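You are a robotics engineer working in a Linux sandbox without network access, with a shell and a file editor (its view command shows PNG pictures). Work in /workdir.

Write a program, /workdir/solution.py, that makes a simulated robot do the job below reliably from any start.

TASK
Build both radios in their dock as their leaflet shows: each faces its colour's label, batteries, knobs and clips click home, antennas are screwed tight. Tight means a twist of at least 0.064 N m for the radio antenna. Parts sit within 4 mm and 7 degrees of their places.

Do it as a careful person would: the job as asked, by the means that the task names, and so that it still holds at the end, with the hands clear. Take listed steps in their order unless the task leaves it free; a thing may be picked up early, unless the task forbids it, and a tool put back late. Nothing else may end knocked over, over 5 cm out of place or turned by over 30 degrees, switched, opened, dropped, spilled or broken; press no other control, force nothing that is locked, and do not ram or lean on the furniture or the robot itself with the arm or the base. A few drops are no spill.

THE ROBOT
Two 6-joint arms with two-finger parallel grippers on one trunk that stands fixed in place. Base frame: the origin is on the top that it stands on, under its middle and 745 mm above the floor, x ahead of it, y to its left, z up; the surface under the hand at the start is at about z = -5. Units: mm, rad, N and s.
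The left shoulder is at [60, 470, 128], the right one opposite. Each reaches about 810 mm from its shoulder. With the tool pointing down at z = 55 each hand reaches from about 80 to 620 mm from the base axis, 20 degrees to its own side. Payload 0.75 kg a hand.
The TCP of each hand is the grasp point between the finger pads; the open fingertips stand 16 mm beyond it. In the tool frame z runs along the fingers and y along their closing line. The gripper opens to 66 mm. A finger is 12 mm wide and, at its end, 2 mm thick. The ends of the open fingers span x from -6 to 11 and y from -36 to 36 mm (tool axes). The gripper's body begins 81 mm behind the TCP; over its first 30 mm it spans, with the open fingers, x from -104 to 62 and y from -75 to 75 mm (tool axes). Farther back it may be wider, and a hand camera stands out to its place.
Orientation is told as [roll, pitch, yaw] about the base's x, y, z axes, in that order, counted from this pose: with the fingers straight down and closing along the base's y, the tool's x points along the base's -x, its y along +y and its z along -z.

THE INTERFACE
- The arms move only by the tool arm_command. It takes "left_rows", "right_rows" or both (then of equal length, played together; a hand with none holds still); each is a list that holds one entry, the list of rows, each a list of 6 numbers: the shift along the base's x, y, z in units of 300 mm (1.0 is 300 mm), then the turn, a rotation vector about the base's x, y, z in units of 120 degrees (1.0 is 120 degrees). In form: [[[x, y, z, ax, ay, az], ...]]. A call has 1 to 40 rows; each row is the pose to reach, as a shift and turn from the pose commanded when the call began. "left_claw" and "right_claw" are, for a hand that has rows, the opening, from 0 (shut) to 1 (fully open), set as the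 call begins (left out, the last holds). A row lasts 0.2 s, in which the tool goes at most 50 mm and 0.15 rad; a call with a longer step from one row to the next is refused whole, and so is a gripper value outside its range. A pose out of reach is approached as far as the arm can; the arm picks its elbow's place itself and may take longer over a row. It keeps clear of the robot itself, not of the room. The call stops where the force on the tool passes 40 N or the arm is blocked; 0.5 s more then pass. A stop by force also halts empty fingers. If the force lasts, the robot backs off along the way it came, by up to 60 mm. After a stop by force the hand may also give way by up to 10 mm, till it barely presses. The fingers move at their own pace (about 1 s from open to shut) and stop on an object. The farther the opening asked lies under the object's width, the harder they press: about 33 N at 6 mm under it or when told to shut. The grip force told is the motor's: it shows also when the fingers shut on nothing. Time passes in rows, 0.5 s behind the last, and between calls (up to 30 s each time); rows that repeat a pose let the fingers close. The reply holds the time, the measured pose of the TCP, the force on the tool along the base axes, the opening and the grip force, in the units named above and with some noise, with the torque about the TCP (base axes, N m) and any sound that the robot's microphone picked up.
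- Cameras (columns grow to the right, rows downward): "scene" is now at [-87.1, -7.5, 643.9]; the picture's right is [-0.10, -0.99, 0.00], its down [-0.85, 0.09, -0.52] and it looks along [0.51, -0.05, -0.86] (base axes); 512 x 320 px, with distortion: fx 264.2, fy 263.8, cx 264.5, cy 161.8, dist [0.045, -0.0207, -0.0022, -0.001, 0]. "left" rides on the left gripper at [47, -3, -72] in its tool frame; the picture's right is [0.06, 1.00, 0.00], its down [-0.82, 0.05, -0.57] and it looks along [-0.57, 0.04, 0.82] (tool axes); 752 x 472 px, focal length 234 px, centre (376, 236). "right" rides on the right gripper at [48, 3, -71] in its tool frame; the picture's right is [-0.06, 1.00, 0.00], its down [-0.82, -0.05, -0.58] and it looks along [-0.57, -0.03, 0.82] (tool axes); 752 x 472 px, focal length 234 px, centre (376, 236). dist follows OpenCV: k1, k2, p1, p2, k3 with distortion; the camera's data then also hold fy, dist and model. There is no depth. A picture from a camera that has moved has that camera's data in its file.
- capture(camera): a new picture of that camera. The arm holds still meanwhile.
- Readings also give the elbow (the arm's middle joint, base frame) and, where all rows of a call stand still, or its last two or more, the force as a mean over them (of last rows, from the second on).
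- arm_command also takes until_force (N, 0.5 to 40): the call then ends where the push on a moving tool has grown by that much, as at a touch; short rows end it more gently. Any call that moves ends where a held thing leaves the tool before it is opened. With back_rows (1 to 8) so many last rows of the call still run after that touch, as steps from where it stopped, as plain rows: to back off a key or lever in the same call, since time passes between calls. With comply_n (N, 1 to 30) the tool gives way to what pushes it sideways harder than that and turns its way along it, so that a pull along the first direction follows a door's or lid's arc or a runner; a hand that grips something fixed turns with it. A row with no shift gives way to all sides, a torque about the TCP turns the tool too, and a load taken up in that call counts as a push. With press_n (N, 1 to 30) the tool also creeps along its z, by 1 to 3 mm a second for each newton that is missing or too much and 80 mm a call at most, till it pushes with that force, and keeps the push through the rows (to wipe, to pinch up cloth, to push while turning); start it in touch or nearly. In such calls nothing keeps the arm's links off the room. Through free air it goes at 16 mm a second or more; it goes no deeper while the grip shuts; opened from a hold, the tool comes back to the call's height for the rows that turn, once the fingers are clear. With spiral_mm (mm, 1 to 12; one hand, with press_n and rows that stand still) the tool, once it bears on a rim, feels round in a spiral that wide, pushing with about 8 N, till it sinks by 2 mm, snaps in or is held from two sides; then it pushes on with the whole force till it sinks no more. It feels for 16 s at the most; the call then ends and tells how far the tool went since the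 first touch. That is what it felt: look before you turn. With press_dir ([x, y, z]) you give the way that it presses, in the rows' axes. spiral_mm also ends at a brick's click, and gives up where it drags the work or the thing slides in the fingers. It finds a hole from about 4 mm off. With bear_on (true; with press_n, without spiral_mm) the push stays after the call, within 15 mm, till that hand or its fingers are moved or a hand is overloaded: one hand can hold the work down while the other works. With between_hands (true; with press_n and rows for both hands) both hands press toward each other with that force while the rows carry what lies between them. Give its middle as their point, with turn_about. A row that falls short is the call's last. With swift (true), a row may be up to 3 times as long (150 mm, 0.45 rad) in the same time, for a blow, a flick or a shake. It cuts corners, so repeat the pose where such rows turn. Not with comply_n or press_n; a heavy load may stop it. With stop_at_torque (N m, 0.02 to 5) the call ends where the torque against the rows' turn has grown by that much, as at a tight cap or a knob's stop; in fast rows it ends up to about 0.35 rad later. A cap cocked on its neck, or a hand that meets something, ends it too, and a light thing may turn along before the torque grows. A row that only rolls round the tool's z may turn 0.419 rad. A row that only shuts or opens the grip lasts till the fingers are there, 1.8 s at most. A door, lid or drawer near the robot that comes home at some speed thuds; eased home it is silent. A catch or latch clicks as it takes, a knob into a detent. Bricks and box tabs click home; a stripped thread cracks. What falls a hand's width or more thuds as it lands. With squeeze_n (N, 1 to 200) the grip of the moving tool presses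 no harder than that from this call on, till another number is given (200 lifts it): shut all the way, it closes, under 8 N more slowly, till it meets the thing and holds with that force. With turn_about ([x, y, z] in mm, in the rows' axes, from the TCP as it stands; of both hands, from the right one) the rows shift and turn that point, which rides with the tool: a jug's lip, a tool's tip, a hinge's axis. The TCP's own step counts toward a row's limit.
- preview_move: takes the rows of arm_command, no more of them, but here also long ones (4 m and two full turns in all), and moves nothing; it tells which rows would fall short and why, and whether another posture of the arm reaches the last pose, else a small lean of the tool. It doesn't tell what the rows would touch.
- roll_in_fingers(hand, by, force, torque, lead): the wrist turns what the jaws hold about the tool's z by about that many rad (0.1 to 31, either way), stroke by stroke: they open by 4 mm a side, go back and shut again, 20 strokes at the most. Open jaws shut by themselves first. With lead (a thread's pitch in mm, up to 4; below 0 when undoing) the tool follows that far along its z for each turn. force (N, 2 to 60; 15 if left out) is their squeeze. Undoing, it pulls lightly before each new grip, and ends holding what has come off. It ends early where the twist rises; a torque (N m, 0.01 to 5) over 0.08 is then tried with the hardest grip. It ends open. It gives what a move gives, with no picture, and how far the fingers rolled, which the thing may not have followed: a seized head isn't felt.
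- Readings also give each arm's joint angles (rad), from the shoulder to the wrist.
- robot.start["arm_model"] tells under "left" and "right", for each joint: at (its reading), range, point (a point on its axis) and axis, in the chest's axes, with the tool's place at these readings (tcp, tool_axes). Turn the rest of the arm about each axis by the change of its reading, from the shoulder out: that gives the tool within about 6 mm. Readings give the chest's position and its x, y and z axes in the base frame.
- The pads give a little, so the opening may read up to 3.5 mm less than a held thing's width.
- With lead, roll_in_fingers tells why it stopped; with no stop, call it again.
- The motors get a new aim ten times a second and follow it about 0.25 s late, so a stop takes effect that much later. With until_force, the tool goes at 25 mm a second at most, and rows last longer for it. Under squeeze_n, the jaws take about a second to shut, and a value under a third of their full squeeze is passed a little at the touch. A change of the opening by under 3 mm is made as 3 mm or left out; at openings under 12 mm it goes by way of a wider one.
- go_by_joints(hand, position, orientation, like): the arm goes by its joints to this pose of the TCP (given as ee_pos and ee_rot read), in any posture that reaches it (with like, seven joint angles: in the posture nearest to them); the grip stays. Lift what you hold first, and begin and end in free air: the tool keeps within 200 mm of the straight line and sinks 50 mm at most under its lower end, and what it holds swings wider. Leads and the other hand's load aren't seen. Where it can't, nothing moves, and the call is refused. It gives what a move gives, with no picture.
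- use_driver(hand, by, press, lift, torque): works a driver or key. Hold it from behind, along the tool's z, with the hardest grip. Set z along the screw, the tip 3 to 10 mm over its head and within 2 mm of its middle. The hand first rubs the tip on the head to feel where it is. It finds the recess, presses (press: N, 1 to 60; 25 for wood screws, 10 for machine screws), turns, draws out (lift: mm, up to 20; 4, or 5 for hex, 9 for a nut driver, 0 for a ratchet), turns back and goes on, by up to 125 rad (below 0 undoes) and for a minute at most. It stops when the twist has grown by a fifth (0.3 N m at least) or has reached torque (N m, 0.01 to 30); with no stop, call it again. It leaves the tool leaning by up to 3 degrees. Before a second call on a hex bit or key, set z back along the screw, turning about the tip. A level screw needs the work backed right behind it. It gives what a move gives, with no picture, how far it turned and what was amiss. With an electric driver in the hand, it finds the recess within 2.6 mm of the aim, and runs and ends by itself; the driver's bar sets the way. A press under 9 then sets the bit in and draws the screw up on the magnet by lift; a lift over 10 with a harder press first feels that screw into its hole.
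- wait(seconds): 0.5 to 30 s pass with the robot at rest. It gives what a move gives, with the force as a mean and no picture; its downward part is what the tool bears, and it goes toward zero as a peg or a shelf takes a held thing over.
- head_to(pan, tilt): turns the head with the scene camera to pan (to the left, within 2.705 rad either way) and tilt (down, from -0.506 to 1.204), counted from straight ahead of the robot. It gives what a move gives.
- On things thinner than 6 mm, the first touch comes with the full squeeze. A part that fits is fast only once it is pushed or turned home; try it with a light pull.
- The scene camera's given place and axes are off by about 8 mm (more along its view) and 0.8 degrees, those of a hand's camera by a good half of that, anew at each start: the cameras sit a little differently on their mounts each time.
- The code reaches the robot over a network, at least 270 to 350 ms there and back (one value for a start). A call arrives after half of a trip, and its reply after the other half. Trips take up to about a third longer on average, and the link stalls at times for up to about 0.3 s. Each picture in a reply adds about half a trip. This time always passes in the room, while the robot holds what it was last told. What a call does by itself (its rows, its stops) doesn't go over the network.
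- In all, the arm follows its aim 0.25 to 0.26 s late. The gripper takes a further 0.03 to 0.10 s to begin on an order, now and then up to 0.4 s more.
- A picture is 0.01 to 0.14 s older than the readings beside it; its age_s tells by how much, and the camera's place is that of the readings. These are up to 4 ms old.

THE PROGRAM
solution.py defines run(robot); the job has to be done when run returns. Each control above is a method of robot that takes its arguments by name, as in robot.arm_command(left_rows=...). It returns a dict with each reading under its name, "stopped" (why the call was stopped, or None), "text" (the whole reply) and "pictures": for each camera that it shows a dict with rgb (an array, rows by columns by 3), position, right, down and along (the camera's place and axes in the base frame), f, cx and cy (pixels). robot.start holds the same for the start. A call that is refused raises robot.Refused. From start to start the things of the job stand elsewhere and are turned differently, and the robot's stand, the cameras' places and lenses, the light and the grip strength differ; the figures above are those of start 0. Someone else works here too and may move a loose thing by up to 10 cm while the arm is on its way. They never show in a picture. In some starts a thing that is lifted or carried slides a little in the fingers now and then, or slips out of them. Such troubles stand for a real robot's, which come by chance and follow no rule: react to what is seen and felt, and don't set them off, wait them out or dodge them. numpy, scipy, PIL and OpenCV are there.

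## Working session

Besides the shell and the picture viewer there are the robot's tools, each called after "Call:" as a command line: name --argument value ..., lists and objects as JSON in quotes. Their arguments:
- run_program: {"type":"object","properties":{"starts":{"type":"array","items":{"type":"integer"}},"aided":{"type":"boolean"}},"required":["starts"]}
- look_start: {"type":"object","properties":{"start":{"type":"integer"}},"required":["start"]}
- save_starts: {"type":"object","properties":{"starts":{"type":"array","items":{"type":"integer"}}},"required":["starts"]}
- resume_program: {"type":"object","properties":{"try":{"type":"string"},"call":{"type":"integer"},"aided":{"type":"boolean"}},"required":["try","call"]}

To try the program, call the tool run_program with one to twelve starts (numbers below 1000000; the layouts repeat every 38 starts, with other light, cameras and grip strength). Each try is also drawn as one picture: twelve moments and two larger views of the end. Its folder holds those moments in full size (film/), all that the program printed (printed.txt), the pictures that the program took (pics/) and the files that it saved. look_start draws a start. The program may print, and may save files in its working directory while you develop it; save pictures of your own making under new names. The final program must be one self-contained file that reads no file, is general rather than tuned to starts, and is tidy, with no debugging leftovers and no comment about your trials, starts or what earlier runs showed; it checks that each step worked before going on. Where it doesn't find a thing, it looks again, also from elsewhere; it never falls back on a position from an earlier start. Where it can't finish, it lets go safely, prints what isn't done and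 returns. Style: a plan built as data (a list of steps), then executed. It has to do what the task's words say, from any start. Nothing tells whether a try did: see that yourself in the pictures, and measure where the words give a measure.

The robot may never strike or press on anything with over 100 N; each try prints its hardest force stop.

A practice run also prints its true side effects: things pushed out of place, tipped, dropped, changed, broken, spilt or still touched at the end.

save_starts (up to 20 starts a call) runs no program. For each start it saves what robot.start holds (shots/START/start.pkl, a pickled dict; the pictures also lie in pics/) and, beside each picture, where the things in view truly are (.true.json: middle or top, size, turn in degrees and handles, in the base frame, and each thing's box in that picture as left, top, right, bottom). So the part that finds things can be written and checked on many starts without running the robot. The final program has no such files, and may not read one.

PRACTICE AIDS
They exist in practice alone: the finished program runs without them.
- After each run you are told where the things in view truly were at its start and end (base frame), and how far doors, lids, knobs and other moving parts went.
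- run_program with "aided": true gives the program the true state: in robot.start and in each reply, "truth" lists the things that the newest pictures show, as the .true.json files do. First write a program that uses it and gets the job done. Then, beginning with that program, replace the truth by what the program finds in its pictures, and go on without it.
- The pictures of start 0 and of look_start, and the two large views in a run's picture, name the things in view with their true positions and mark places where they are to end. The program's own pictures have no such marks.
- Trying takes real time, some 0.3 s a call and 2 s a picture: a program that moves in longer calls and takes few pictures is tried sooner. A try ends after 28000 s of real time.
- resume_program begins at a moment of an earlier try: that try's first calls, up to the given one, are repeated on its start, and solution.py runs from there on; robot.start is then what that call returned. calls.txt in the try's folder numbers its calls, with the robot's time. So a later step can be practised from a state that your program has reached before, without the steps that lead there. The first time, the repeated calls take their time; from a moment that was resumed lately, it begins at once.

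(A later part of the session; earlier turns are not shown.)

```bash
cd /workdir; cat src/i_skills.py; cat dev/x_aid.py dev/x1.py dev/ed.py
```

```text
# ---------------------------------------------------------------- handling parts

THREAD, TIGHT = 6 * np.pi, .09  # the turn of an antenna till it seats, and the twist to reach, in N m
PLAY_IN_DOCK = doubt((1, 1, .1), (.8, .6, 1.2))


def approach(bench, part, move):
    """Looks at a loose part from close by and brings the tool to it."""
    arm, part.pose = move.arm, move.start
    bench.reach(arm, backed(part.pose @ move.grip.pose, STAND_OFF), move.grip.opening)
    bench.confirm(part, bench.look(arm))
    tool = part.pose @ move.grip.pose
    near = arm.eased(backed(tool, 20))
    arm.slide(near)
    arm.trim(near, PINCH, 1.2, 3)
    arm.slide(tool, 7)
    arm.trim(tool, PINCH, 1.2)
    if length(carry(arm.tool, PINCH) - carry(tool, PINCH)) > 5:
        bench.barred.append(tool)
        raise Setback("the fingers did not get to the " + part.kind.name)


def check_hold(arm, move):
    if not -4.5 < arm.gap - move.grip.width < 2:
        raise Setback("the part is not in the fingers")


def take(bench, part, move):
    arm, grip = move.arm, move.grip
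    approach(bench, part, move)
    arm.grip(0, squeeze_n=200)
    off = change(pose(PINCH), inv(arm.tool) @ part.pose @ grip.pose @ pose(PINCH)) * (1, 0, 1, .5, 1, 0)
    bench.views = []
    arm.load, arm.grasp = part, grip.pose @ pose(PINCH) @ inv(moved(pose(PINCH), off))
    trace("  gripped", arm.gap, off * [1, 1, 1, 57, 57, 57])  # DEBUG
    with bench.trying(arm.tool):
        check_hold(arm, move)
    arm.slide(lifted(arm.tool, 15), 8)
    arm.slide(arm.eased(lifted(arm.tool, LIFT - 15)))
    check_hold(arm, move)


def see_load(bench, arm, host=None):
    """Measures how the load sits in the fingers and where its host stands. Returns what turns a true pose into a read one."""
    view, part = bench.look(arm), arm.load
    tool = view.pose @ inv(arm.model.mount())
    down, spread, fits = unit(-tool[2, :3] * (1, 0, 1)), doubt((.6, .3, .6), (1, 4, 1)), []
    spread[:3, :3] += 9 * np.outer(down, down)
    for turned, slid in itertools.product((0, -6, 6, -14, 14), (0, 3, 6, 9, 12, 16, -4)):
        part.pose = tool @ pose(PINCH + down * slid, rot(Y * turned * DEG)) @ pose(-PINCH) @ inv(arm.grasp)
        share = bench.refit(part, [view], tool @ pose(PINCH), spread, 8)
        off = change(tool @ pose(PINCH), part.pose @ arm.grasp @ pose(PINCH))
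        fits.append((share - .006 * length(off[:3]) - (length(off[3:]) / (25 * DEG)) ** 2, share, part.pose))
        if share > .92 or (len(fits) > 6 and max(fit[1] for fit in fits) > .8):
            break
    _, share, part.pose = max(fits, key=lambda fit: fit[0])
    debug_view(bench, view, part, share, change(pose(PINCH), inv(tool) @ part.pose @ arm.grasp @ pose(PINCH)))  # DEBUG
    arm.grasp = inv(part.pose) @ tool
    if host:
        share = bench.refit(host, [view], host.pose, PLAY_IN_DOCK)
        debug_view(bench, view, host, share)  # DEBUG
    return arm.tool @ inv(tool)


def hover(bench, arm, frame, height):
    bench.reach(arm, lifted(frame, height) @ pose(Y * 8 * (arm.load.kind in (BATTERIES, CLIPS))) @ arm.grasp)


def let_go(arm, gap, push=0):
    """Opens the fingers, while the hand bears down with no more than the push, and draws them off."""
    arm.follow([arm.joints] * 2, push=push)
    if arm.load:
        arm.load.pose, arm.load.views = arm.tool @ inv(arm.grasp), []
    arm.load, tool = None, arm.tool
    arm.grip(gap)
    near, far = arm.eased(backed(tool, 20)), arm.eased(backed(tool, STAND_OFF))
    arm.follow(arm.paced([*arm.line(near), *arm.line(far, near)], 12))


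def park(bench, part, move):
    """Puts the part down where it can be taken in a better way."""
    arm = move.arm
    hover(bench, arm, move.end, 35)
    tool = see_load(bench, arm) @ move.end @ arm.grasp
    arm.slide(lifted(tool, 10), 8)
    arm.trim(lifted(tool, 10), PINCH, 1.2, 3)
    for push in (2, 4, 6):
        if arm.tool[2, 3] > tool[2, 3] + 1.2:
            arm.slide(tool, 4, push=push)
    trace("  parked", change(tool, arm.tool) * [1, 1, 1, 57, 57, 57], arm.force)  # DEBUG
    let_go(arm, move.grip.opening)
    part.pose = move.end


def shove(bench, part, move):
    """Pushes the part along the ground with the shut fingers."""
    arm, way = move.arm, move.end @ inv(move.start)
    approach(bench, part, move)
    arm.slide(way @ part.pose @ move.grip.pose, 6, push=0)
    trace("  shoved", way[:3, 3], change(part.pose @ move.grip.pose, arm.tool)[:3], arm.force, arm.gap)  # DEBUG
    part.pose, part.views, bench.views = way @ part.pose, [], []
    let_go(arm, 0)


def free_hand(bench, part, move):
    """After a setback: puts a part that is still held back where it was, and draws the fingers off."""
    arm = move.arm
    if arm.load:
        with suppress(Setback):
            check_hold(arm, move)
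            arm.slide(arm.eased(lifted(arm.tool, 30)), 8)
            park(bench, part, move._replace(end=move.start))
            part.doubtful = True
    if arm.load:
        part.pose = arm.tool @ inv(arm.grasp)
        bench.forget(part)
        if arm.gap > 3:
            way = lifted(arm.tool, -np.arange(0, 400, 2)[:, None])
            room = hand_room(way, hand_balls(arm.gap, part.shape, arm.grasp), bench.things())
            arm.slide(way[np.argmax(room < 1)], push=0)
    if arm.load or hand_room(arm.tool[None], hand_balls(arm.gap), bench.things())[0] < 10:
        let_go(arm, max(move.grip.opening, arm.gap + 6))


def sinks(arm, move, tool, enough):
    """Lowers the tool from this pose by degrees; returns whether it sank far enough before it met something."""
    for depth in np.arange(7, enough + 8, 2.5):
        arm.slide(lifted(tool, -depth), 4, push=0)
        check_hold(arm, move)
        sunk = tool[2, 3] - arm.tool[2, 3]
        trace("  entered", carry(arm.tool, PINCH) - carry(tool, PINCH), arm.force)  # DEBUG
        if sunk > enough or arm.snaps or depth - sunk > 5.5:
            break
    return sunk > enough or arm.snaps > 0


def feel_post(arm, home, step):
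    """The height of the tool at which its load, held a little aside, stands on top of the post."""
    beside = lifted(pose(-5 * X) @ home, step.mouth)
    arm.slide(lifted(beside, 6), 8)
    arm.trim(lifted(beside, 5), inv(arm.grasp)[:3, 3], 1.2, 3)
    arm.slide(lifted(beside, -7), 4, push=2)
    trace("  post at", carry(arm.tool, PINCH) - carry(home, PINCH))  # DEBUG
    height = arm.tool[2, 3]
    arm.slide(lifted(beside, 6), 8)
    return height


def insert(bench, part, move, step):
    """Lowers the part through the mouth of its seat, feeling around for it. Returns the tool's pose for the part at home."""
    arm, host = move.arm, bench.radios.get(step.side)
    arm.snaps, arm.pops, turn = 0, 0, inv(bench.seat(step)) @ move.end
    hover(bench, arm, move.end, step.mouth + 25)
    home = see_load(bench, arm, host) @ bench.seat(step) @ turn @ arm.grasp
    rim = feel_post(arm, home, step) if part.kind is ANTENNAS else np.inf
    for attempt in range(18):
        aside = pose(rot(Z * 2.4 * attempt) @ X * .65 * max(attempt - 1, 0) ** .5 + Y * step.back)
        arm.slide(aside @ lifted(home, step.mouth + 6), 8)
        if attempt % 3 == 0:
            home = see_load(bench, arm, host) @ bench.seat(step) @ turn @ arm.grasp
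        arm.trim(aside @ lifted(home, step.mouth + 5), PINCH if part.kind is CLIPS else inv(arm.grasp)[:3, 3], .9, 3)
        if sinks(arm, move, aside @ lifted(home, step.mouth), np.clip(step.mouth / 3, 3, 5.5)):
            arm.slide(pose(-Y * step.back) @ home, 7, push=3)
            trace("  lowered", change(home, arm.tool) * [1, 1, 1, 57, 57, 57], arm.force, float(rim - arm.tool[2, 3]))  # DEBUG
            if arm.tool[2, 3] < rim - 2.7:
                return pose(-Y * step.back) @ home
    raise Setback("the %s does not go into its place" % part.kind.name)


def set_down(bench, move, step, home):
    arm = move.arm
    for force in (6, 12):
        if arm.tool[2, 3] > home[2, 3] + 2.5:
            arm.slide(home, 4, push=force)
    if arm.tool[2, 3] > home[2, 3] + 9:
        raise Setback("the %s sticks on the dock's rim" % step.kind.name)
    let_go(arm, move.grip.opening)


def clicks(arm, tool, bias, count=1):
    """Presses down at this pose, harder and harder and against any drift, till so many clicks are heard."""
    aside = bias
    for force in (12, 20, 28, 30, 32, 34):
        if arm.clicks < count:
            arm.follow([arm.model.joints(pose(aside) @ tool)] * 4, push=force)
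            aside = np.clip(aside + (carry(tool, PINCH) - carry(arm.tool, PINCH)) * (1, 1, 0), -7, 7)
            trace("  pressed", force, arm.clicks, change(tool, arm.tool) * [1, 1, 1, 57, 57, 57], arm.force)  # DEBUG
    return arm.clicks >= count


def press_on_top(bench, arm, step):
    """Presses a part that is in its seat with the shut fingertips."""
    view, host = bench.look(arm), bench.radios[step.side]
    bench.refit(host, [view], host.pose, PLAY_IN_DOCK)
    top = carry(arm.model.camera(arm.joints) @ inv(view.pose) @ bench.seat(step), step.kind.shape.high * Z + 3 * step.back * Y)
    tools = arm.eased(pose(top, DOWN) @ SPINS @ pose((-PAD_X, 0, -TIP_Z)))
    tool = tools[access_costs(bench, arm, lifted(tools, 4), 0, 0, arm.load).argmin()]
    bench.reach(arm, lifted(tool, 35), 0)
    arm.trim(lifted(tool, 18), PINCH)
    arm.slide(tool, 4, push=3)
    clicks(arm, tool, -3 * step.back * Y, arm.clicks + 1)
    let_go(arm, 0)
    arm.grip(OPEN)


def click_home(bench, move, step, home):
    """Presses the part in; only a battery, which sits tight before it clicks, is let go without a click."""
    clicks(move.arm, home, -2 * step.back * Y)
    if not move.arm.snaps and step.kind is not BATTERIES:
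        raise Setback("the %s did not click home" % step.kind.name)
    let_go(move.arm, move.grip.opening, 5)


def screw_tight(bench, move, step, home):
    """Turns the antenna in, stroke by stroke; the light grip slips before the thread can come to harm."""
    arm, neck, rolled = move.arm, bench.seat(step) @ pose(Z * 49), 0
    arm.follow([arm.joints] * 2, push=0)
    arm.load.pose, arm.load = bench.seat(step), None
    span = 2.75 if arm.joints[4] < 1.75 else 2.05
    while rolled < 2 * THREAD:
        arm.grip(28)
        arm.roll(-span - arm.joints[5], .35)
        upright = pose(neck[:3, 3], rot(swing(arm.tool[:3, 2], -neck[:3, 2])) @ arm.tool[:3, :3])
        view = bench.look(arm)
        arm.trim(arm.model.camera(arm.joints) @ inv(view.pose) @ upright, Z * 12, 1.1)
        arm.grip(0, squeeze_n=24)
        check_hold(arm, move)
        stopped = arm.roll(2 * span - .4, .25, stop_at_torque=TIGHT)
        rolled += max(arm.joints[5] + span, 2)
        trace("  stroke", rolled, "twist %.3f" % arm.twist, arm.force, arm.tool[:3, 3] - neck[:3, 3], arm.gap)  # DEBUG
        if stopped or arm.twist > TIGHT:
            twists = []
            for angle in (.3, .1, .1):
                arm.roll(angle, .06)
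                twists.append(arm.twist)
            trace("  twists", np.array(twists) * 100)  # DEBUG
            if np.median(twists) > TIGHT and rolled > .85 * THREAD:
                return let_go(arm, 40, 4)
    raise Setback("the antenna does not come tight")


import pickle
np.set_printoptions(precision=1,suppress=True,linewidth=200)
class Rec:
    """Wraps the robot, logs calls."""
    def __init__(s,r): s._r=r;s.start=r.start;s.Refused=r.Refused;s.log=[('start',{},r.start)];s.f=open('log.pkls','wb');pickle.dump(s.log[0],s.f)
    def __getattr__(s,n):
        def f(**kw):
            o=getattr(s._r,n)(**kw);pickle.dump((n,kw,o),s.f);s.f.flush();s.log.append((n,kw,{k:v for k,v in o.items() if k!='pictures'}))
            x=[l for l in o.get('text','').split('\n') if l and not l.startswith(('left','right','chest','head','time_s','stops so far'))]
            if x and n!='capture':trace('  [%d %s]'%(len(s.log)-1,n),' | '.join(x)[:300])
            return o
        return f
def true_dock(T):
    A=sorted([t['centre'] for t in T if 'antenna' in t['name']],key=lambda c:-c[1]);A=np.array(A,float)
    R=rot(swing(X,unit((A[-1]-A[0])*(1,1,0))));return pose((A[0]+A[-1])/2-R@(0,70,42.5),R)
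HALF={'body':59,'battery':39,'clip':34,'grey':11,'red':8.5,'antenna':42.5,'leaflet':132.5}
def true_pose(t,dock):
    h=[v for k,v in HALF.items() if k in t['name']]
    return inv(dock)@pose(t['centre'],rot(Z*t['yaw']*DEG)@rot(X*t['tilt']*DEG))@pose(-Z*(h[0] if h else 0))
KN={'yellow radio body':YELLOW_BODY,'blue radio body':BLUE_BODY,'battery pack':BATTERIES,'belt clip':CLIPS,'grey channel knob':GREY_KNOBS,'red volume knob':RED_KNOBS,'radio antenna':ANTENNAS}
def use_truth(b):
    T=[]
    for n,kw,o in b.robot.log:
        for t in o.get('truth') or []:
            if not any(t['name']==u['name'] and length(np.subtract(t['centre'],u['centre']))<14 for u in T):T.append(t)
    b.D=true_dock(T)
    b.scenery[-2:]=[Thing(LEAFLET,true_pose(t,b.D)) for t in T if 'leaf' in t['name']]
    b.parts=[Part(KN[t['name']],true_pose(t,b.D)) for t in T if t['name'] in KN]
    for p in b.parts:p.views=[v for v in b.views if v.shows(p.middle[None])[0] and length(v.eye-p.middle)<400]
def tell(b,part):
    T=[t for t in b.robot.log[-1][2].get('truth') or [] if KN.get(t['name']) is part.kind]
    if T:
        t=min(T,key=lambda t:length(true_pose(t,b.D)[:3,3]-part.pose[:3,3]))
        trace('   truth',part.kind.name,true_pose(t,b.D)[:3,3],'tilt',t['tilt'],'rv',rotvec(true_pose(t,b.D)[:3,:3])/DEG,'| est',part.pose[:3,3],rotvec(part.pose[:3,:3])/DEG if not part.kind.round else part.pose[:3,2]/DEG)
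import sys,types
_m=types.ModuleType('lib');_m.__dict__.update({k:v for k,v in globals().items() if not k.startswith('__')});sys.modules['lib']=_m
for _v in list(_m.__dict__.values()):
    if isinstance(_v,type) and _v.__module__ in('<run_path>','__main__'):_v.__module__='lib'
def _named(robot):
    d={k:v for k,v in _m.__dict__.items() if isinstance(v,(Shape,Thing,Kind))};d.update({'STAND%d'%i:t for i,t in enumerate(STANDS)});d['robot']=robot;return d
def save(b,name):
    ids={id(v):k for k,v in _named(b.robot).items()}
    class P(pickle.Pickler):
        def persistent_id(s,o):return ids.get(id(o))
    with open(name,'wb') as f:P(f).dump((b,b.robot.start));pickle.dump(DICE.bit_generator.state,f)
    trace('saved',name,'at call',len(b.robot.log)-1)
def restore(robot,name):
    class U(pickle.Unpickler):
        def persistent_load(s,k):return _named(robot)[k]
    f=open(name,'rb');b,robot.start=U(f).load();DICE.bit_generator.state=pickle.load(f) if f.peek(1) else DICE.bit_generator.state;return b
def nearest_truth(b,o,kind,at):
    T=[t for t in o.get('truth') or [] if KN.get(t['name']) is kind]
    return min(T,key=lambda t:length(true_pose(t,b.D)[:3,3]-at)) if T and hasattr(b,'D') else None
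def debug_view(b,v,part,share,step=None):
    n=len(b.robot.log)-1;t=nearest_truth(b,b.robot.log[-1][2],part.kind,part.pose[:3,3]);o=['  #%d'%n,part.kind.name,'%.2f'%share]
    if step is not None:o+=['moved',step*[1,1,1,57,57,57]]
    if t:
        P=true_pose(t,b.D);m=part.kind.shape.middle*Z;o+=['true',carry(P,m)-part.pose[:3,:3]@m,'err',carry(part.pose,m)-carry(P,m),'tilt %d/%.0f'%(t['tilt'],np.arccos(part.pose[2,2]*.999999)/DEG)]
    trace(*o)
    z=2
    if getattr(debug_view,'n',0)!=n:debug_view.im=cv2.resize(v.rgb[:400,126:626,::-1],None,fx=z,fy=z,interpolation=cv2.INTER_CUBIC)
    debug_view.n=n;im=debug_view.im
    for p in (v.project(v.outline(part,b.things())[0])+.5-(126,0))*z-.5:cv2.circle(im,(int(p[0]*8),int(p[1]*8)),5,(0,255,0),-1,cv2.LINE_AA,3)
    cv2.imwrite('v%04d.jpg'%n,im)
def debug_truth(b,arm,step):
    t=nearest_truth(b,b.robot.capture(camera=arm.name),step.kind,b.seat(step)[:3,3])
    if t:trace('     true',true_pose(t,b.D)[:3,3],t['yaw'],t['tilt'])
def debug_guess(b,p,ok):
    if not hasattr(b,'D'):
        T=[t for n,kw,o in b.robot.log for t in o.get('truth') or []]
        if T:b.D=true_dock(T)
    o=['  found' if ok else '     rejected',p.kind.name,p.middle,'%.2f/%.2f'%p.score,'tilt %.0f'%(np.arccos(p.pose[2,2]*.99999)/DEG)]+(['hole %.2f'%hole_on_top(p)] if p.kind in KNOBS else [])
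    T=[t for n,kw,r in b.robot.log[-60:] for t in r.get('truth') or [] if KN.get(t['name']) is p.kind]
    if T:o+=['err %.1f'%min(length(carry(inv(b.D),t['centre'])-p.middle) for t in T)]
    if ok or p.score[0]>.6:trace(*o)
def _gs(v):return {k:x for k,x in v.__dict__.items() if k not in('tone','white')}|{'blurred':{}}
View.__getstate__=_gs
def steps(b,k0):
    import time
    for k,step in list(enumerate(PLAN))[k0:]:
        trace('cpu',time.process_time());save(b,'state%d.pkl'%k);
        try:carry_out(b,step)
        except Setback as r:print('FAILED',k,r);trace('FAILED',k,str(r));break
    else:trace('DONE')
    for a in b.arms:b.withdraw(a)
def run(robot):
    robot=Rec(robot)
    try:
        if RESUME:steps(restore(robot,'/workdir/runs/%s/state%d.pkl'%RESUME),RESUME[1])
        else:b=Bench(robot,[s.kind for s in PLAN]);b.find_bearings();b.survey();steps(b,0)
    finally:
        import resource,time;trace('peak MB',resource.getrusage(0).ru_maxrss//1024,'cpu',time.process_time())
RESUME=None
def sub(f,a,b,c=1):
    import glob
    f=glob.glob('/workdir/src/%s_*.py'%f)[0] if len(f)==1 else f
    s=open(f).read();assert a in s,(f,a);open(f,'w').write(s.replace(a,b,c))
def cut(f,a,z,b):
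    "replace from a up to (not including) z; z=None: to the end"
    import glob
    f=glob.glob('/workdir/src/%s_*.py'%f)[0] if len(f)==1 else f
    s=open(f).read();i=s.index(a);j=len(s) if z is None else s.index(z,i+1);open(f,'w').write(s[:i]+b+s[j:])
```

```bash
cd /workdir; cat dev/t_mkb.py; cat dev/t_g6.py; ls /tmp/bench_* | head -50; ls runs | tail -30; du -sh runs
```

```text
from tools import *
import os
def stream(run):
    f=open(f'/workdir/runs/{run}/log.pkls','rb')
    while f.peek(1):yield pickle.load(f)
class R2(Replay):
    def __init__(s,st):s.start=st
    def capture(s,**k):return s.next
    def arm_command(s,**k):return s.last
def rebuild(run):
    L=stream(run);st=next(L)[2];r=R2(st);r.last=st;b=Bench(r,[s.kind for s in PLAN]);T=[]
    for n,kw,o in L:
        for t in o.get('truth') or []:
            if not any(t['name']==u['name'] and length(np.subtract(t['centre'],u['centre']))<14 for u in T):T.append(t)
        r.next=o
        if n=='capture':
            if kw['camera']=='scene':b.find_bearings()
            else:
                a=b.arms[kw['camera']=='right'];b.look(a);vs=[v for v in b.views if v.arm is a]
                if len(vs)==10:b.see_fingers(a,vs)
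                if len(b.views)==20:break
        else:
            r.last=o
            for a in b.arms:a.read(o)
    b.truth=T;b.D=true_dock(T)
    for l in b.leaflets:place_leaflet(l,[b.overview]+b.views)
    return b
ALL=sorted(r for r in os.listdir('/workdir/runs') if r[:3] in os.environ.get('R','029 030 032 033').split())
def get(run):
    f='/tmp/bench_%s.pkl'%run
    if not os.path.exists(f):dump(rebuild(run),f)
    return load(f)
if __name__=='__main__':
    for run in ALL[int(sys.argv[1])::2]:b=get(run);print(run[2:].replace('_start',':'),len([t for t in b.truth if t['name'] in KN]),end=' ',flush=True)
def replay_views(run,state,a,z):
    "the bench of a saved state, with the views of calls a..z"
    b,st=load(f'/workdir/runs/{run}/state{state}.pkl');b.views=[];b.robot=b.arms[0].robot=b.arms[1].robot=R2(st)
    for i,(n,kw,o) in enumerate(stream(run)):
        if i>z:return b
        if n!='capture':[x.read(o) for x in b.arms]
        elif i>=a and kw['camera']!='scene':b.robot.next=o;b.look(b.arms[kw['camera']=='right']).n=i;b.T=o.get('truth')
    return b
from t_g3 import *
import re
R=[]
for run in [r for r in ALL if r[:3]!='032'][int(sys.argv[1])::2]:
    b,_=bench(run);tr=open(f'/workdir/runs/{run}/trace.txt').read()
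    N={int(m.group(1)) for m in re.finditer(r'#(\d+) grey knob[^\n]*\n  confirm',tr)}
    b.parts=[p for p in b.parts if p.kind in(RED_KNOBS,CLIPS,ANTENNAS)]+[Part(s.kind,pose(s.seat)) for s in PLAN[:2]]
    for i,(n,kw,o) in enumerate(stream(run)):
        if not N or i>max(N):break
        if n!='capture':[a.read(o) for a in b.arms]
        elif i in N:
            b.robot=b.arms[0].robot=b.arms[1].robot=R2(o);b.robot.next=o;v=b.look(b.arms[kw['camera']=='right'])
            G=[carry(inv(b.D),t['centre']) for t in o['truth'] if 'grey' in t['name']]
            if not G:continue
            g=min(G,key=lambda g:length(g-v.eye))
            if length(g-v.eye)>190:continue
            turns=[rot(Z*h*DEG)@rot(X*90*DEG) for h in range(0,180,20)]+[np.eye(3)]
            sc,p=b.identify(GREY_KNOBS,pose(g,np.array(turns)),[v])
            if not p:print(run,i,'none');continue
            c,a=clearness(p,[v],b.things());r=[length(p.middle-g),c/a,b.share(p,[v]),off_grey(p,[v])]
            p.pose=pose(30*unit(v.pose[:3,0]*(1,1,0)))@p.pose;sh=b.refit(p,[v],pose(p.middle),doubt((2,2,.3),(.7,.7,4)));c,a=clearness(p,[v],b.things());R+=[r+[c/(a+.01),sh]]
print(len(R));print(np.percentile(R,[0,5,50,95,100],axis=0).T)
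/tmp/bench_029_start0.pkl
/tmp/bench_029_start1.pkl
/tmp/bench_029_start2.pkl
/tmp/bench_029_start3.pkl
/tmp/bench_029_start4.pkl
/tmp/bench_029_start6.pkl
/tmp/bench_029_start7.pkl
/tmp/bench_029_start8.pkl
/tmp/bench_030_start13.pkl
/tmp/bench_030_start15.pkl
/tmp/bench_030_start16.pkl
/tmp/bench_030_start20.pkl
/tmp/bench_030_start26.pkl
/tmp/bench_030_start29.pkl
/tmp/bench_030_start34.pkl
/tmp/bench_030_start36.pkl
/tmp/bench_032_start10.pkl
/tmp/bench_032_start11.pkl
/tmp/bench_032_start12.pkl
/tmp/bench_032_start14.pkl
/tmp/bench_032_start17.pkl
/tmp/bench_032_start18.pkl
/tmp/bench_032_start19.pkl
/tmp/bench_032_start9.pkl
/tmp/bench_033_start13.pkl
/tmp/bench_033_start16.pkl
/tmp/bench_033_start17.pkl
/tmp/bench_033_start18.pkl
/tmp/bench_033_start21.pkl
/tmp/bench_033_start22.pkl
/tmp/bench_033_start26.pkl
/tmp/bench_033_start29.pkl
/tmp/bench_033_start36.pkl
029_start6
029_start7
029_start8
030_start13
030_start15
030_start16
030_start20
030_start26
030_start29
030_start34
030_start36
031_start26
031_start29
032_start10
032_start11
032_start12
032_start14
032_start17
032_start18
032_start19
032_start9
033_start13
033_start16
033_start17
033_start18
033_start21
033_start22
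033_start26
033_start29
033_start36
15G	runs
```

```bash
cd /workdir; cat src/d_arm.py src/b_shapes.py
```

```text
# ---------------------------------------------------------------- an arm

UPPER_ARM, FOREARM, HAND = np.array([59.55, 0, 300]), 300.0, 199.7
EASY_SPAN = 584.0  # from shoulder to wrist
LOWEST = np.array([-3.0, -1.7, .47, -2.6, .3, -2.97])
HIGHEST = np.array([3.0, 1.17, 2.95, 2.6, 2.1, 2.97])
EASY_RANGE = (-2.9, -1.6, .7, -2.5, .35, -2.9), (2.9, 1.1, 2.9, 2.5, 1.78, 2.9)  # for the turning points of a way
SAG = np.array([0, -.017, -.007, 0, 0, 0])  # by how much a joint's aim has to lead it against gravity
FRICTION = np.array([.002, .010, .005, .0025, .003, .002])  # and against friction, either way
STIFFNESS = np.array([43, 265, 227, 10, 37, 10]) * 1000.0  # N mm per rad
DOWN = np.diag([-1.0, 1, -1])


def links(joints):
    """Elbow and tool pose, seen from the shoulder."""
    q = np.moveaxis(np.asarray(joints), -1, 0)[..., None]
    waist = rot(Z * q[0])
    elbow, forearm = waist @ rot(Y * q[1]) @ UPPER_ARM, waist @ rot(Y * (q[1] + q[2]))
    hand = forearm @ rot(Z * q[3]) @ rot(Y * q[4]) @ rot(Z * q[5])
    return elbow, pose(elbow + forearm[..., 2] * FOREARM + hand[..., 2] * HAND, hand)


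def joints_for(tool):
    """The joint angles for a tool pose seen from the shoulder; out of reach, the elbow comes out straight."""
    x, y, z = np.moveaxis(tool[..., :3, 3] - tool[..., :3, 2] * HAND, -1, 0)
    span, upper, crank = np.sqrt(x * x + y * y + z * z), length(UPPER_ARM), np.arctan2(UPPER_ARM[0], UPPER_ARM[2])
    waist = np.arctan2(y, x)
    lean = np.arctan2(np.hypot(x, y), z)
    lean -= np.arccos(np.clip((upper ** 2 + span ** 2 - FOREARM ** 2) / (2 * upper * span), -1, 1))
    bend = np.arccos(np.clip((span ** 2 - upper ** 2 - FOREARM ** 2) / (2 * upper * FOREARM), -1, 1))
    m = (rot(Z * waist[..., None]) @ rot(Y * (lean + bend)[..., None])).swapaxes(-1, -2) @ tool[..., :3, :3]
    return np.stack([waist, lean - crank, bend + crank, np.arctan2(m[..., 1, 2], m[..., 0, 2]),
                     np.arccos(np.clip(m[..., 2, 2], -1, 1)), np.arctan2(m[..., 2, 1], -m[..., 2, 0])], -1)


def within_limits(joints):
    bracket_free = (joints[..., 4] < 1.8) | (np.abs(joints[..., 5]) < 2.1)
    return ((joints > LOWEST) & (joints < HIGHEST)).all(-1) & bracket_free


class Calibration:
    """Learns from the hand's pictures where the shoulder, the joints' zeros and the camera truly are."""

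    LOOSE = np.r_[[12] * 3, [1.2 * DEG] * 3, np.array([.1, 1, 1, 4, 2, 2]) * DEG, [4] * 3, [.7 * DEG] * 3]
    NOISE = doubt(.35, .08)

    def __init__(self, shoulder, mount):
        self.nominal = shoulder, mount
        self.errors, self.spread = np.zeros(18), np.diag(self.LOOSE ** 2)
        self.sightings, self.finger_sighting = [], None

    def shoulder(self, errors=None):
        return moved(self.nominal[0], (self.errors if errors is None else errors)[..., :6])

    def mount(self, errors=None):
        return moved(self.nominal[1], (self.errors if errors is None else errors)[..., 12:])

    def tool(self, joints, errors=None):
        errors = self.errors if errors is None else errors
        return self.shoulder(errors) @ links(joints + errors[..., 6:12])[1]

    def elbow(self, joints):
        return carry(self.shoulder(), links(joints + self.errors[6:12])[0])

    def camera(self, joints, errors=None):
        return self.tool(joints, errors) @ self.mount(errors)

    def joints(self, tool):
        return joints_for(inv(self.shoulder()) @ tool) - self.errors[6:12]

    def slopes(self, model):
        """How a pose that depends on the errors changes with each of them (... x 6 x 18)."""
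        trials = self.errors + np.diag(self.LOOSE) * 1e-3
        here = model(self.errors)
        steps = change(here, model(trials.reshape((18,) + (1,) * (here.ndim - 2) + (18,))))
        return np.moveaxis(steps, 0, -1) / (self.LOOSE * 1e-3)

    def camera_doubt(self, joints):
        slopes = self.slopes(lambda errors: self.camera(joints, errors))
        return slopes @ self.spread @ slopes.T + self.NOISE

    def add(self, joints, camera, system):
        """Takes in that the camera was found at that pose, with the normal equations that held it there."""
        self.sightings.append((joints, camera, np.linalg.solve(np.eye(6) + system[:, :6] @ self.NOISE, system)))
        self.solve()

    def add_fingers(self, mount, system):
        self.finger_sighting = mount, np.linalg.solve(np.eye(6) + system[:, :6] @ doubt(.15, .03), system)
        self.solve()

    def solve(self):
        joints, cameras, systems = (np.array(column) for column in zip(*self.sightings))
        terms = [(lambda errors: self.camera(joints, errors), cameras, systems)]
        if self.finger_sighting:
            terms.append((lambda errors: self.mount(errors) @ np.eye(4)[None], *(a[None] for a in self.finger_sighting)))
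        for robust in (0, 1, 1):
            matrix, vector = np.diag(self.LOOSE ** -2.0), -self.errors / self.LOOSE ** 2
            for model, found, system in terms:
                miss, slopes = change(found, model(self.errors))[..., None], self.slopes(model)
                strain = system[..., :6] @ miss
                trusted = slopes.swapaxes(1, 2) / (1 + robust * (miss * strain).sum(1) / 20)[..., None]
                matrix += (trusted @ system[..., :6] @ slopes).sum(0)
                vector += (trusted @ (system[..., 6:] - strain)).sum(0)[:, 0]
            self.spread = np.linalg.inv(matrix)
            self.errors = self.errors + self.spread @ vector


class Arm:
    """One arm: its readings, its moves in the dock's frame and its camera."""

    def __init__(self, robot, side):
        self.robot, self.side, self.name = robot, side, "left" if side < 0 else "right"
        self.shoulder = pose((60, -470 * side, 128))
        self.snaps = self.pops = 0  # heard as parts click home, and as they come loose again
        self.read(robot.start)
        self.lead = np.clip(0, SAG - FRICTION, SAG + FRICTION)  # of each joint's aim over the joint
        self.mount = inv(self.shoulder @ links(self.joints)[1]) @ camera_pose(robot.start["pictures"][self.name])
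        self.rest = joints_for(pose((210, 0, 170), DOWN))
        self.model = self.base = self.load = self.grasp = None

    def read(self, reply):
        turn = Rotation.from_euler("xyz", reply[self.name + "_ee_rot"]).as_matrix() @ DOWN
        self.joints = joints_for(inv(self.shoulder) @ pose(reply[self.name + "_ee_pos"], turn))
        self.gap, self.force = reply[self.name + "_finger_gap"], np.array(reply[self.name + "_wrist_force"])
        self.twist = -turn[:, 2] @ reply[self.name + "_moment"]
        heard = str(reply.get("heard"))
        self.snaps, self.pops = self.snaps + heard.count("snap"), self.pops + heard.count("pop")
        return reply

    @property
    def clicks(self):
        return self.snaps - self.pops

    @property
    def tool(self):
        return self.model.tool(self.joints)

    def eased(self, tool):
        """The tool pose, leaned toward the shoulder about its fingertips where the arm would else be stretched."""
        outward = tool[..., :3, 3] - self.model.shoulder()[:3, 3]
        lean = np.clip((length(outward - tool[..., :3, 2] * HAND) - EASY_SPAN) / (.85 * HAND), 0, .4)
        step = np.concatenate([0 * outward, unit(np.cross(outward, Z)) * lean[..., None]], -1)
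        return moved(tool @ pose(PINCH), step) @ pose(-PINCH)

    def command(self, rows, gap=None, **options):
        """Plays the rows; returns why they were stopped, or None."""
        if gap is not None:
            options[self.name + "_claw"] = float(np.clip(gap / OPEN, 0, 1))
        try:
            return self.read(self.robot.arm_command(**{self.name + "_rows": [rows.tolist()]}, **options))["stopped"]
        except self.robot.Refused as refusal:
            raise Setback(str(refusal)) from refusal

    def follow(self, path, gap=None, dwell=1, push=None):
        """Goes through these joint angles, one a row, aiming ahead of each joint by what it trails.

        A move that is to end in touch has a push: so many newtons are to bear straight down at its end.
        """
        steps = np.diff([self.joints, *path], axis=0)
        aims = path + SAG + FRICTION * np.sign(steps) * (np.abs(steps) > 5e-4)
        if push:
            levers = (links(path[-1])[1][2, 3] - links(path[-1] + 1e-3 * np.eye(6))[1][:, 2, 3]) / 1e-3
            aims += np.linspace(.5, 1, len(aims) + 1)[1:, None] * push * levers / STIFFNESS
        aims = np.vstack([aims] + [aims[-1]] * dwell)
        for batch in (aims[k:k + 40] for k in range(0, max(len(aims) - 1, 1), 39)):
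            rows = change(links(self.joints + self.lead)[1], links(batch)[1]) / np.repeat([300, 120 * DEG], 3)
            stopped = self.command(rows, gap)
            self.lead = np.clip(0 if stopped else batch[-1] - self.joints, SAG - FRICTION, SAG + FRICTION)
            if stopped and push is None:
                raise Setback("the %s arm was %s" % (self.name, stopped))
            if stopped:
                return
        sliding = np.abs(steps[-2:].sum(0)) > 2 * FRICTION + .005
        self.lead = np.where(sliding, aims[-1] - path[-1], self.lead) if push is None else aims[-1] - self.joints

    def paced(self, corners, speed=34.0):
        """Rows along straight pieces between joint angles, gathering and losing speed gently."""
        corners = [self.joints, *corners]
        fine = np.vstack([np.linspace(a, b, 40) for a, b in zip(corners, corners[1:])])
        steps = change(links(fine[:-1])[1], links(fine[1:])[1])
        cost = np.max([length(steps[:, :3]) / speed, length(steps[:, 3:]) / .115, np.abs(np.diff(fine, axis=0)).max(1) / .16], 0)
        way = np.r_[0, np.cumsum(cost + 1e-9)]
        count = int(way[-1] + 1.9)
        pace = np.minimum(1, .55 * np.minimum(np.arange(count) + 1, count - np.arange(count)))
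        marks = np.cumsum(pace) / pace.sum() * way[-1]
        return np.stack([np.interp(marks, way, column) for column in fine.T], 1)

    def line(self, goal, start=None):
        """Joint angles along the straight line of the tool to a pose."""
        start = self.tool if start is None else start
        step = change(start, goal)
        count = int(max(length(step[:3]) / 8, length(step[3:]) / .08)) + 1
        return self.model.joints(moved(start, np.linspace(0, 1, count + 1)[1:, None] * step))

    def slide(self, goal, speed=12.0, **options):
        return self.follow(self.paced(self.line(goal), speed), **options)

    def trim(self, goal, point, within=.7, height=1.5):
        """Brings a point of the tool to where the goal has it; the outer joints, which stick least, do the last bit."""
        target, outer = carry(goal, point), np.eye(6)[2:5]
        for _ in range(6):
            miss = target - carry(self.tool, point)
            if length(miss[:2]) > 3.5 or length(change(self.tool, goal)[3:]) > 1.5 * DEG:
                self.slide(goal)
            elif length(miss[:2]) > within or abs(miss[2]) > height:
                slopes = (carry(self.model.tool(self.joints + 1e-3 * outer), [point])[:, 0] - target + miss) / 1e-3
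                used = slice(0 if abs(miss[2]) > .7 * height or abs(goal[2, 2]) < .9 else 1, 3)
                weight = np.array([1, 1, .5])
                step = np.linalg.lstsq((slopes[used] * weight).T, miss * weight, rcond=.1)[0] @ outer[used]
                self.follow([self.joints + .8 * step])
            else:
                break
        _ > 3 and trace("trim", _, target - carry(self.tool, point), change(self.tool, goal)[3:] / DEG)  # DEBUG

    def roll(self, angle, pace, **options):
        """Turns the hand about its own axis, by so many rad a row."""
        axis, count = links(self.joints + self.lead)[1][:3, 2], int(abs(angle) / pace) + 1
        turns = rotvec(rot(np.minimum(np.arange(1, count + 3) / count, 1)[:, None] * angle * axis))
        return self.command(np.c_[0 * turns, turns / (120 * DEG)], **options)

    def grip(self, gap, **options):
        self.command(np.zeros((2, 6)), gap, **options)

    def capture(self):
        """A view from the hand's camera at the pose that the calibration expects."""
        picture = self.robot.capture(camera=self.name)["pictures"][self.name]
        view = View(picture, self.model.camera(self.joints))
        view.blind = view.cover(fingers_at(self.tool, self.gap), 4 if self.model.finger_sighting else 14)
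        view.arm, view.joints = self, self.joints
        return view


# ---------------------------------------------------------------- the things of the job

TABLE_Z = -10.0
DOCK_TOP, POCKET_Z = 42.0, 20.0
SIDES = (-1, 1)

DOCK = Thing(Shape(
    box((-100, 100), (-55, 55), (0, DOCK_TOP), DARK, 2, 4),
    box((-78, -22), (-49, -30), (42.1, 42.3), YELLOW), box((22, 78), (-49, -30), (42.1, 42.3), BLUE),
    *[box((s * 20.5, s * 79.5), (-21.5, 21.5), (42, 42.05), DARK) for s in SIDES]))
BOARD = Thing(Shape(box((-380, 380), (-110, 130), (-.6, -.5), LIGHT, 0, 8),
                    box((-379.5, 379.5), (-109.5, 129.5), (TABLE_Z, -.7), spacing=50)))
BOARD_RIM = Thing(Shape(*[box((s * 379, s * 380), (-110, 130), (TABLE_Z, 0), spacing=50) for s in SIDES],
                        *[box((-380, 380), (y - .5, y + .5), (TABLE_Z, 0), spacing=50) for y in (-110, 130)]))
STANDS = [Thing(shape, pose((s * x, y, 0))) for s in SIDES for x, y, shape in (
    (270, 70, Shape(*[box((-20, 20), (k * 9, k * 13), (0, 18), GREY, .5) for k in SIDES])),
    (325, -30, Shape(box((-12, 12), (-8, 8), (0, 62), GREY, 1))),
    (345, 70, Shape(lathe(0, 0, [(0, 12), (10, 12)], GREY))))]
FIXTURES = [DOCK, BOARD] + STANDS
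SHEET = np.array([(-210, -92, 1), (210, -92, 1), (210, 43, 265), (-210, 43, 265)], float)
LEAFLET = Shape(Solid([*SHEET - 4 * Y, (-210, 96, 0), (210, 96, 0)], spacing=50))


def body_shape(ink):
    """A radio's body, from the middle of its underside; the screen looks along -y."""
    return Shape(box((-28, 28), (-20, 2), (0, 110), ink, 4), box((-28, 28), (-8, 20), (0, 26), ink, 3.6),
                 *[box((s * 25, s * 28), (-2, 13.6), (22, 84.5), ink, .5) for s in SIDES],
                 *[lathe(x, -9, [(110, 3), (118, 3)], sides=8) for x in (-19.3, 0, 19.3)],
                 box((-22, 22), (-20.3, -20.1), (37, 102), DARK), box((-28.3, -28.1), (-15, -3), (58, 90), DARK))


BATTERY = Shape(box((-24, 24), (-8, 8), (0, 78), DARK, 2), box((-17, 17), (8.1, 8.3), (20, 50), LIGHT))
CLIP = Shape(box((-15, 15), (-10.5, 10.5), (55, 68), DARK, 1.8), box((-12, 12), (7.6, 10.5), (0, 56), DARK, .4))
GREY_KNOB = Shape(lathe(0, 0, [(0, 7.4), (22, 7.4)], GREY, 1.2, 1.2),
                  *[lathe(0, 0, [(z - .1, 6.8), (z + .1, 6.8)], GREY) for z in (0, 22)])
RED_KNOB = Shape(lathe(0, 0, [(0, 7.1), (17, 7.1)], RED, 1, 1.2))
ANTENNA = Shape(lathe(0, 0, [(0, 7.5), (46, 7.5), (55, 5.5)], DARK), lathe(0, 0, [(53, 5.5), (85, 5)], DARK, 1))


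def finger_pieces(sections, side, ink=NONE, spacing=4.0):
    """Solids between cross-sections (z, x from, x to, y from, y to); y counts outward from the pad."""
    rings = [[(x, side * y, z) for x in (x0, x1) for y in (y0, y1)] for z, x0, x1, y0, y1 in sections]
    return [Solid(a + b, ink, 0, spacing) for a, b in zip(rings, rings[1:])]


FINGER_TIP = [(16, -1.47, 8.37, 0, 1.88), (-15, -12.67, 14.62, 3.09, 15.43)]
FINGER_ROOT = [(-14, -12.67, 14.62, 2.8, 15.43), (-35, -27, 22, 4, 25), (-45, -31, 29, 5, 28),
               (-56, -31, 29, 5.5, 29), (-72, -22, 22, 5.5, 30)]
FINGERS = [Shape(*finger_pieces(FINGER_TIP, s, DARK, 1), *finger_pieces(FINGER_ROOT, s, spacing=12)) for s in SIDES]
OPEN = 66.0


def fingers_at(tool, gap):
    return [Thing(shape, tool @ pose(Y * s * gap / 2)) for s, shape in zip(SIDES, FINGERS)]


# ---------------------------------------------------------------- kinds of parts and ways to hold them

PAD_X, TIP_Z = 3.5, 16.0  # the middle of the pads and the fingers' ends, in the tool's frame
PINCH = np.array([PAD_X, 0, 12])
Grip = namedtuple("Grip", "pose width opening cost")


class Kind:
    """A kind of part; its rests are the tilts about x, in degrees, at which it can be put down."""

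    def __init__(self, name, shape, ink, is_round, rests, holds):
        self.name, self.shape, self.ink, self.round, self.rests, self.grips = name, shape, ink, is_round, rests, holds
        self.footprint = np.prod(sorted(shape.high - shape.low)[:2])


TILTS = [0, 180] + [s * t for s in SIDES for t in (15, 30, 38, 45, 52, 60, 75, 90, 105, 120, 135, 150)]


def grips(across, width, points, fits, cost=0.0, tilts=TILTS, way=-Z):
    """Tool poses in a part's frame that pinch it at these points, coming this way or tilted away from it.

    Each fit tells how far the fingertips pass the point, and how much wider than the part they open.
    """
    found = []
    for (k, point), tilt, (n, (depth, play)), s in itertools.product(enumerate(points), tilts, enumerate(fits), SIDES):
        along = rot(across * tilt * DEG) @ way
        turn = np.stack([np.cross(s * across, along), s * across, along], 1)
        tool = pose(point - turn @ (PAD_X, 0, TIP_Z - depth), turn)
        found.append(Grip(tool, width, min(width + play, OPEN), cost + .5 * k + 1.5 * n))
    return found


DEEP, SHALLOW = [(7, 12), (3, 12), (2, 6)], [(6, 12), (3, 12), (.5, 12), (.5, 6)]
BODY_GRIPS = (grips(Y, 22, [(0, -9, 94), (0, -9, 60), (0, -9, 103)], [(18, 12), (7, 12)])
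              + grips(X, 56, [(0, -9, 97), (0, -7, 50), (0, 0, 16)], [(6, 12)], 1))
YELLOW_BODY = Kind("yellow body", body_shape(YELLOW), YELLOW, False, (0, 96, -90), BODY_GRIPS)
BLUE_BODY = Kind("blue body", body_shape(BLUE), BLUE, False, (0, 96, -90), BODY_GRIPS)
BATTERIES = Kind("battery", BATTERY, DARK, False, (0, 90, -90),
                 grips(X, 48, [(0, 0, 66), (0, 0, 39), (0, 0, 10)], DEEP) + grips(Y, 16, [(0, 0, 64)], DEEP[:1], 1)
                 + grips(X, 48, [(0, 3.5, 72), (0, 5.5, 72)], DEEP[:2], 0, [0]))
CLIPS = Kind("clip", CLIP, DARK, False, (72, -90),
             grips(X, 30, [(0, 0, 61.5), (0, 5, 61.5)], [(13, 12)] + DEEP) + grips(Y, 21, [(0, 0, 61.5)], DEEP[:1], 1)
             + grips(X, 24, [(0, 9, 38), (0, 9, 20)], SHALLOW[1::2], 4, [s * t for s in SIDES for t in (45, 70, 95)]))
GREY_KNOBS = Kind("grey knob", GREY_KNOB, GREY, True, (0, 90, -90),
                  grips(X, 14.8, [(0, 0, 11), (0, 0, 15)], SHALLOW) + grips(Z, 22, [(0, 0, 11)], SHALLOW, 1, [0], -Y))
RED_KNOBS = Kind("red knob", RED_KNOB, RED, True, (0, 90, -90),
                 grips(X, 14.2, [(0, 0, 10)], SHALLOW) + grips(Z, 17, [(0, 0, 8.5)], SHALLOW, 1, [0], -Y))
ANTENNAS = Kind("antenna", ANTENNA, DARK, True, (0, 90, -90), grips(X, 15, [(0, 0, 38)], SHALLOW))
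KNOBS = GREY_KNOBS, RED_KNOBS


class Part(Thing):
    """A thing to be built in, with the views that show it where it is now."""

    def __init__(self, kind, frame, views=()):
        super().__init__(kind.shape, frame)
        self.kind, self.views, self.doubtful = kind, list(views), False

    def flip(self, axis):
        self.pose = self.pose @ pose(self.shape.middle, rot(axis * np.pi)) @ pose(-self.shape.middle)
        return self
```

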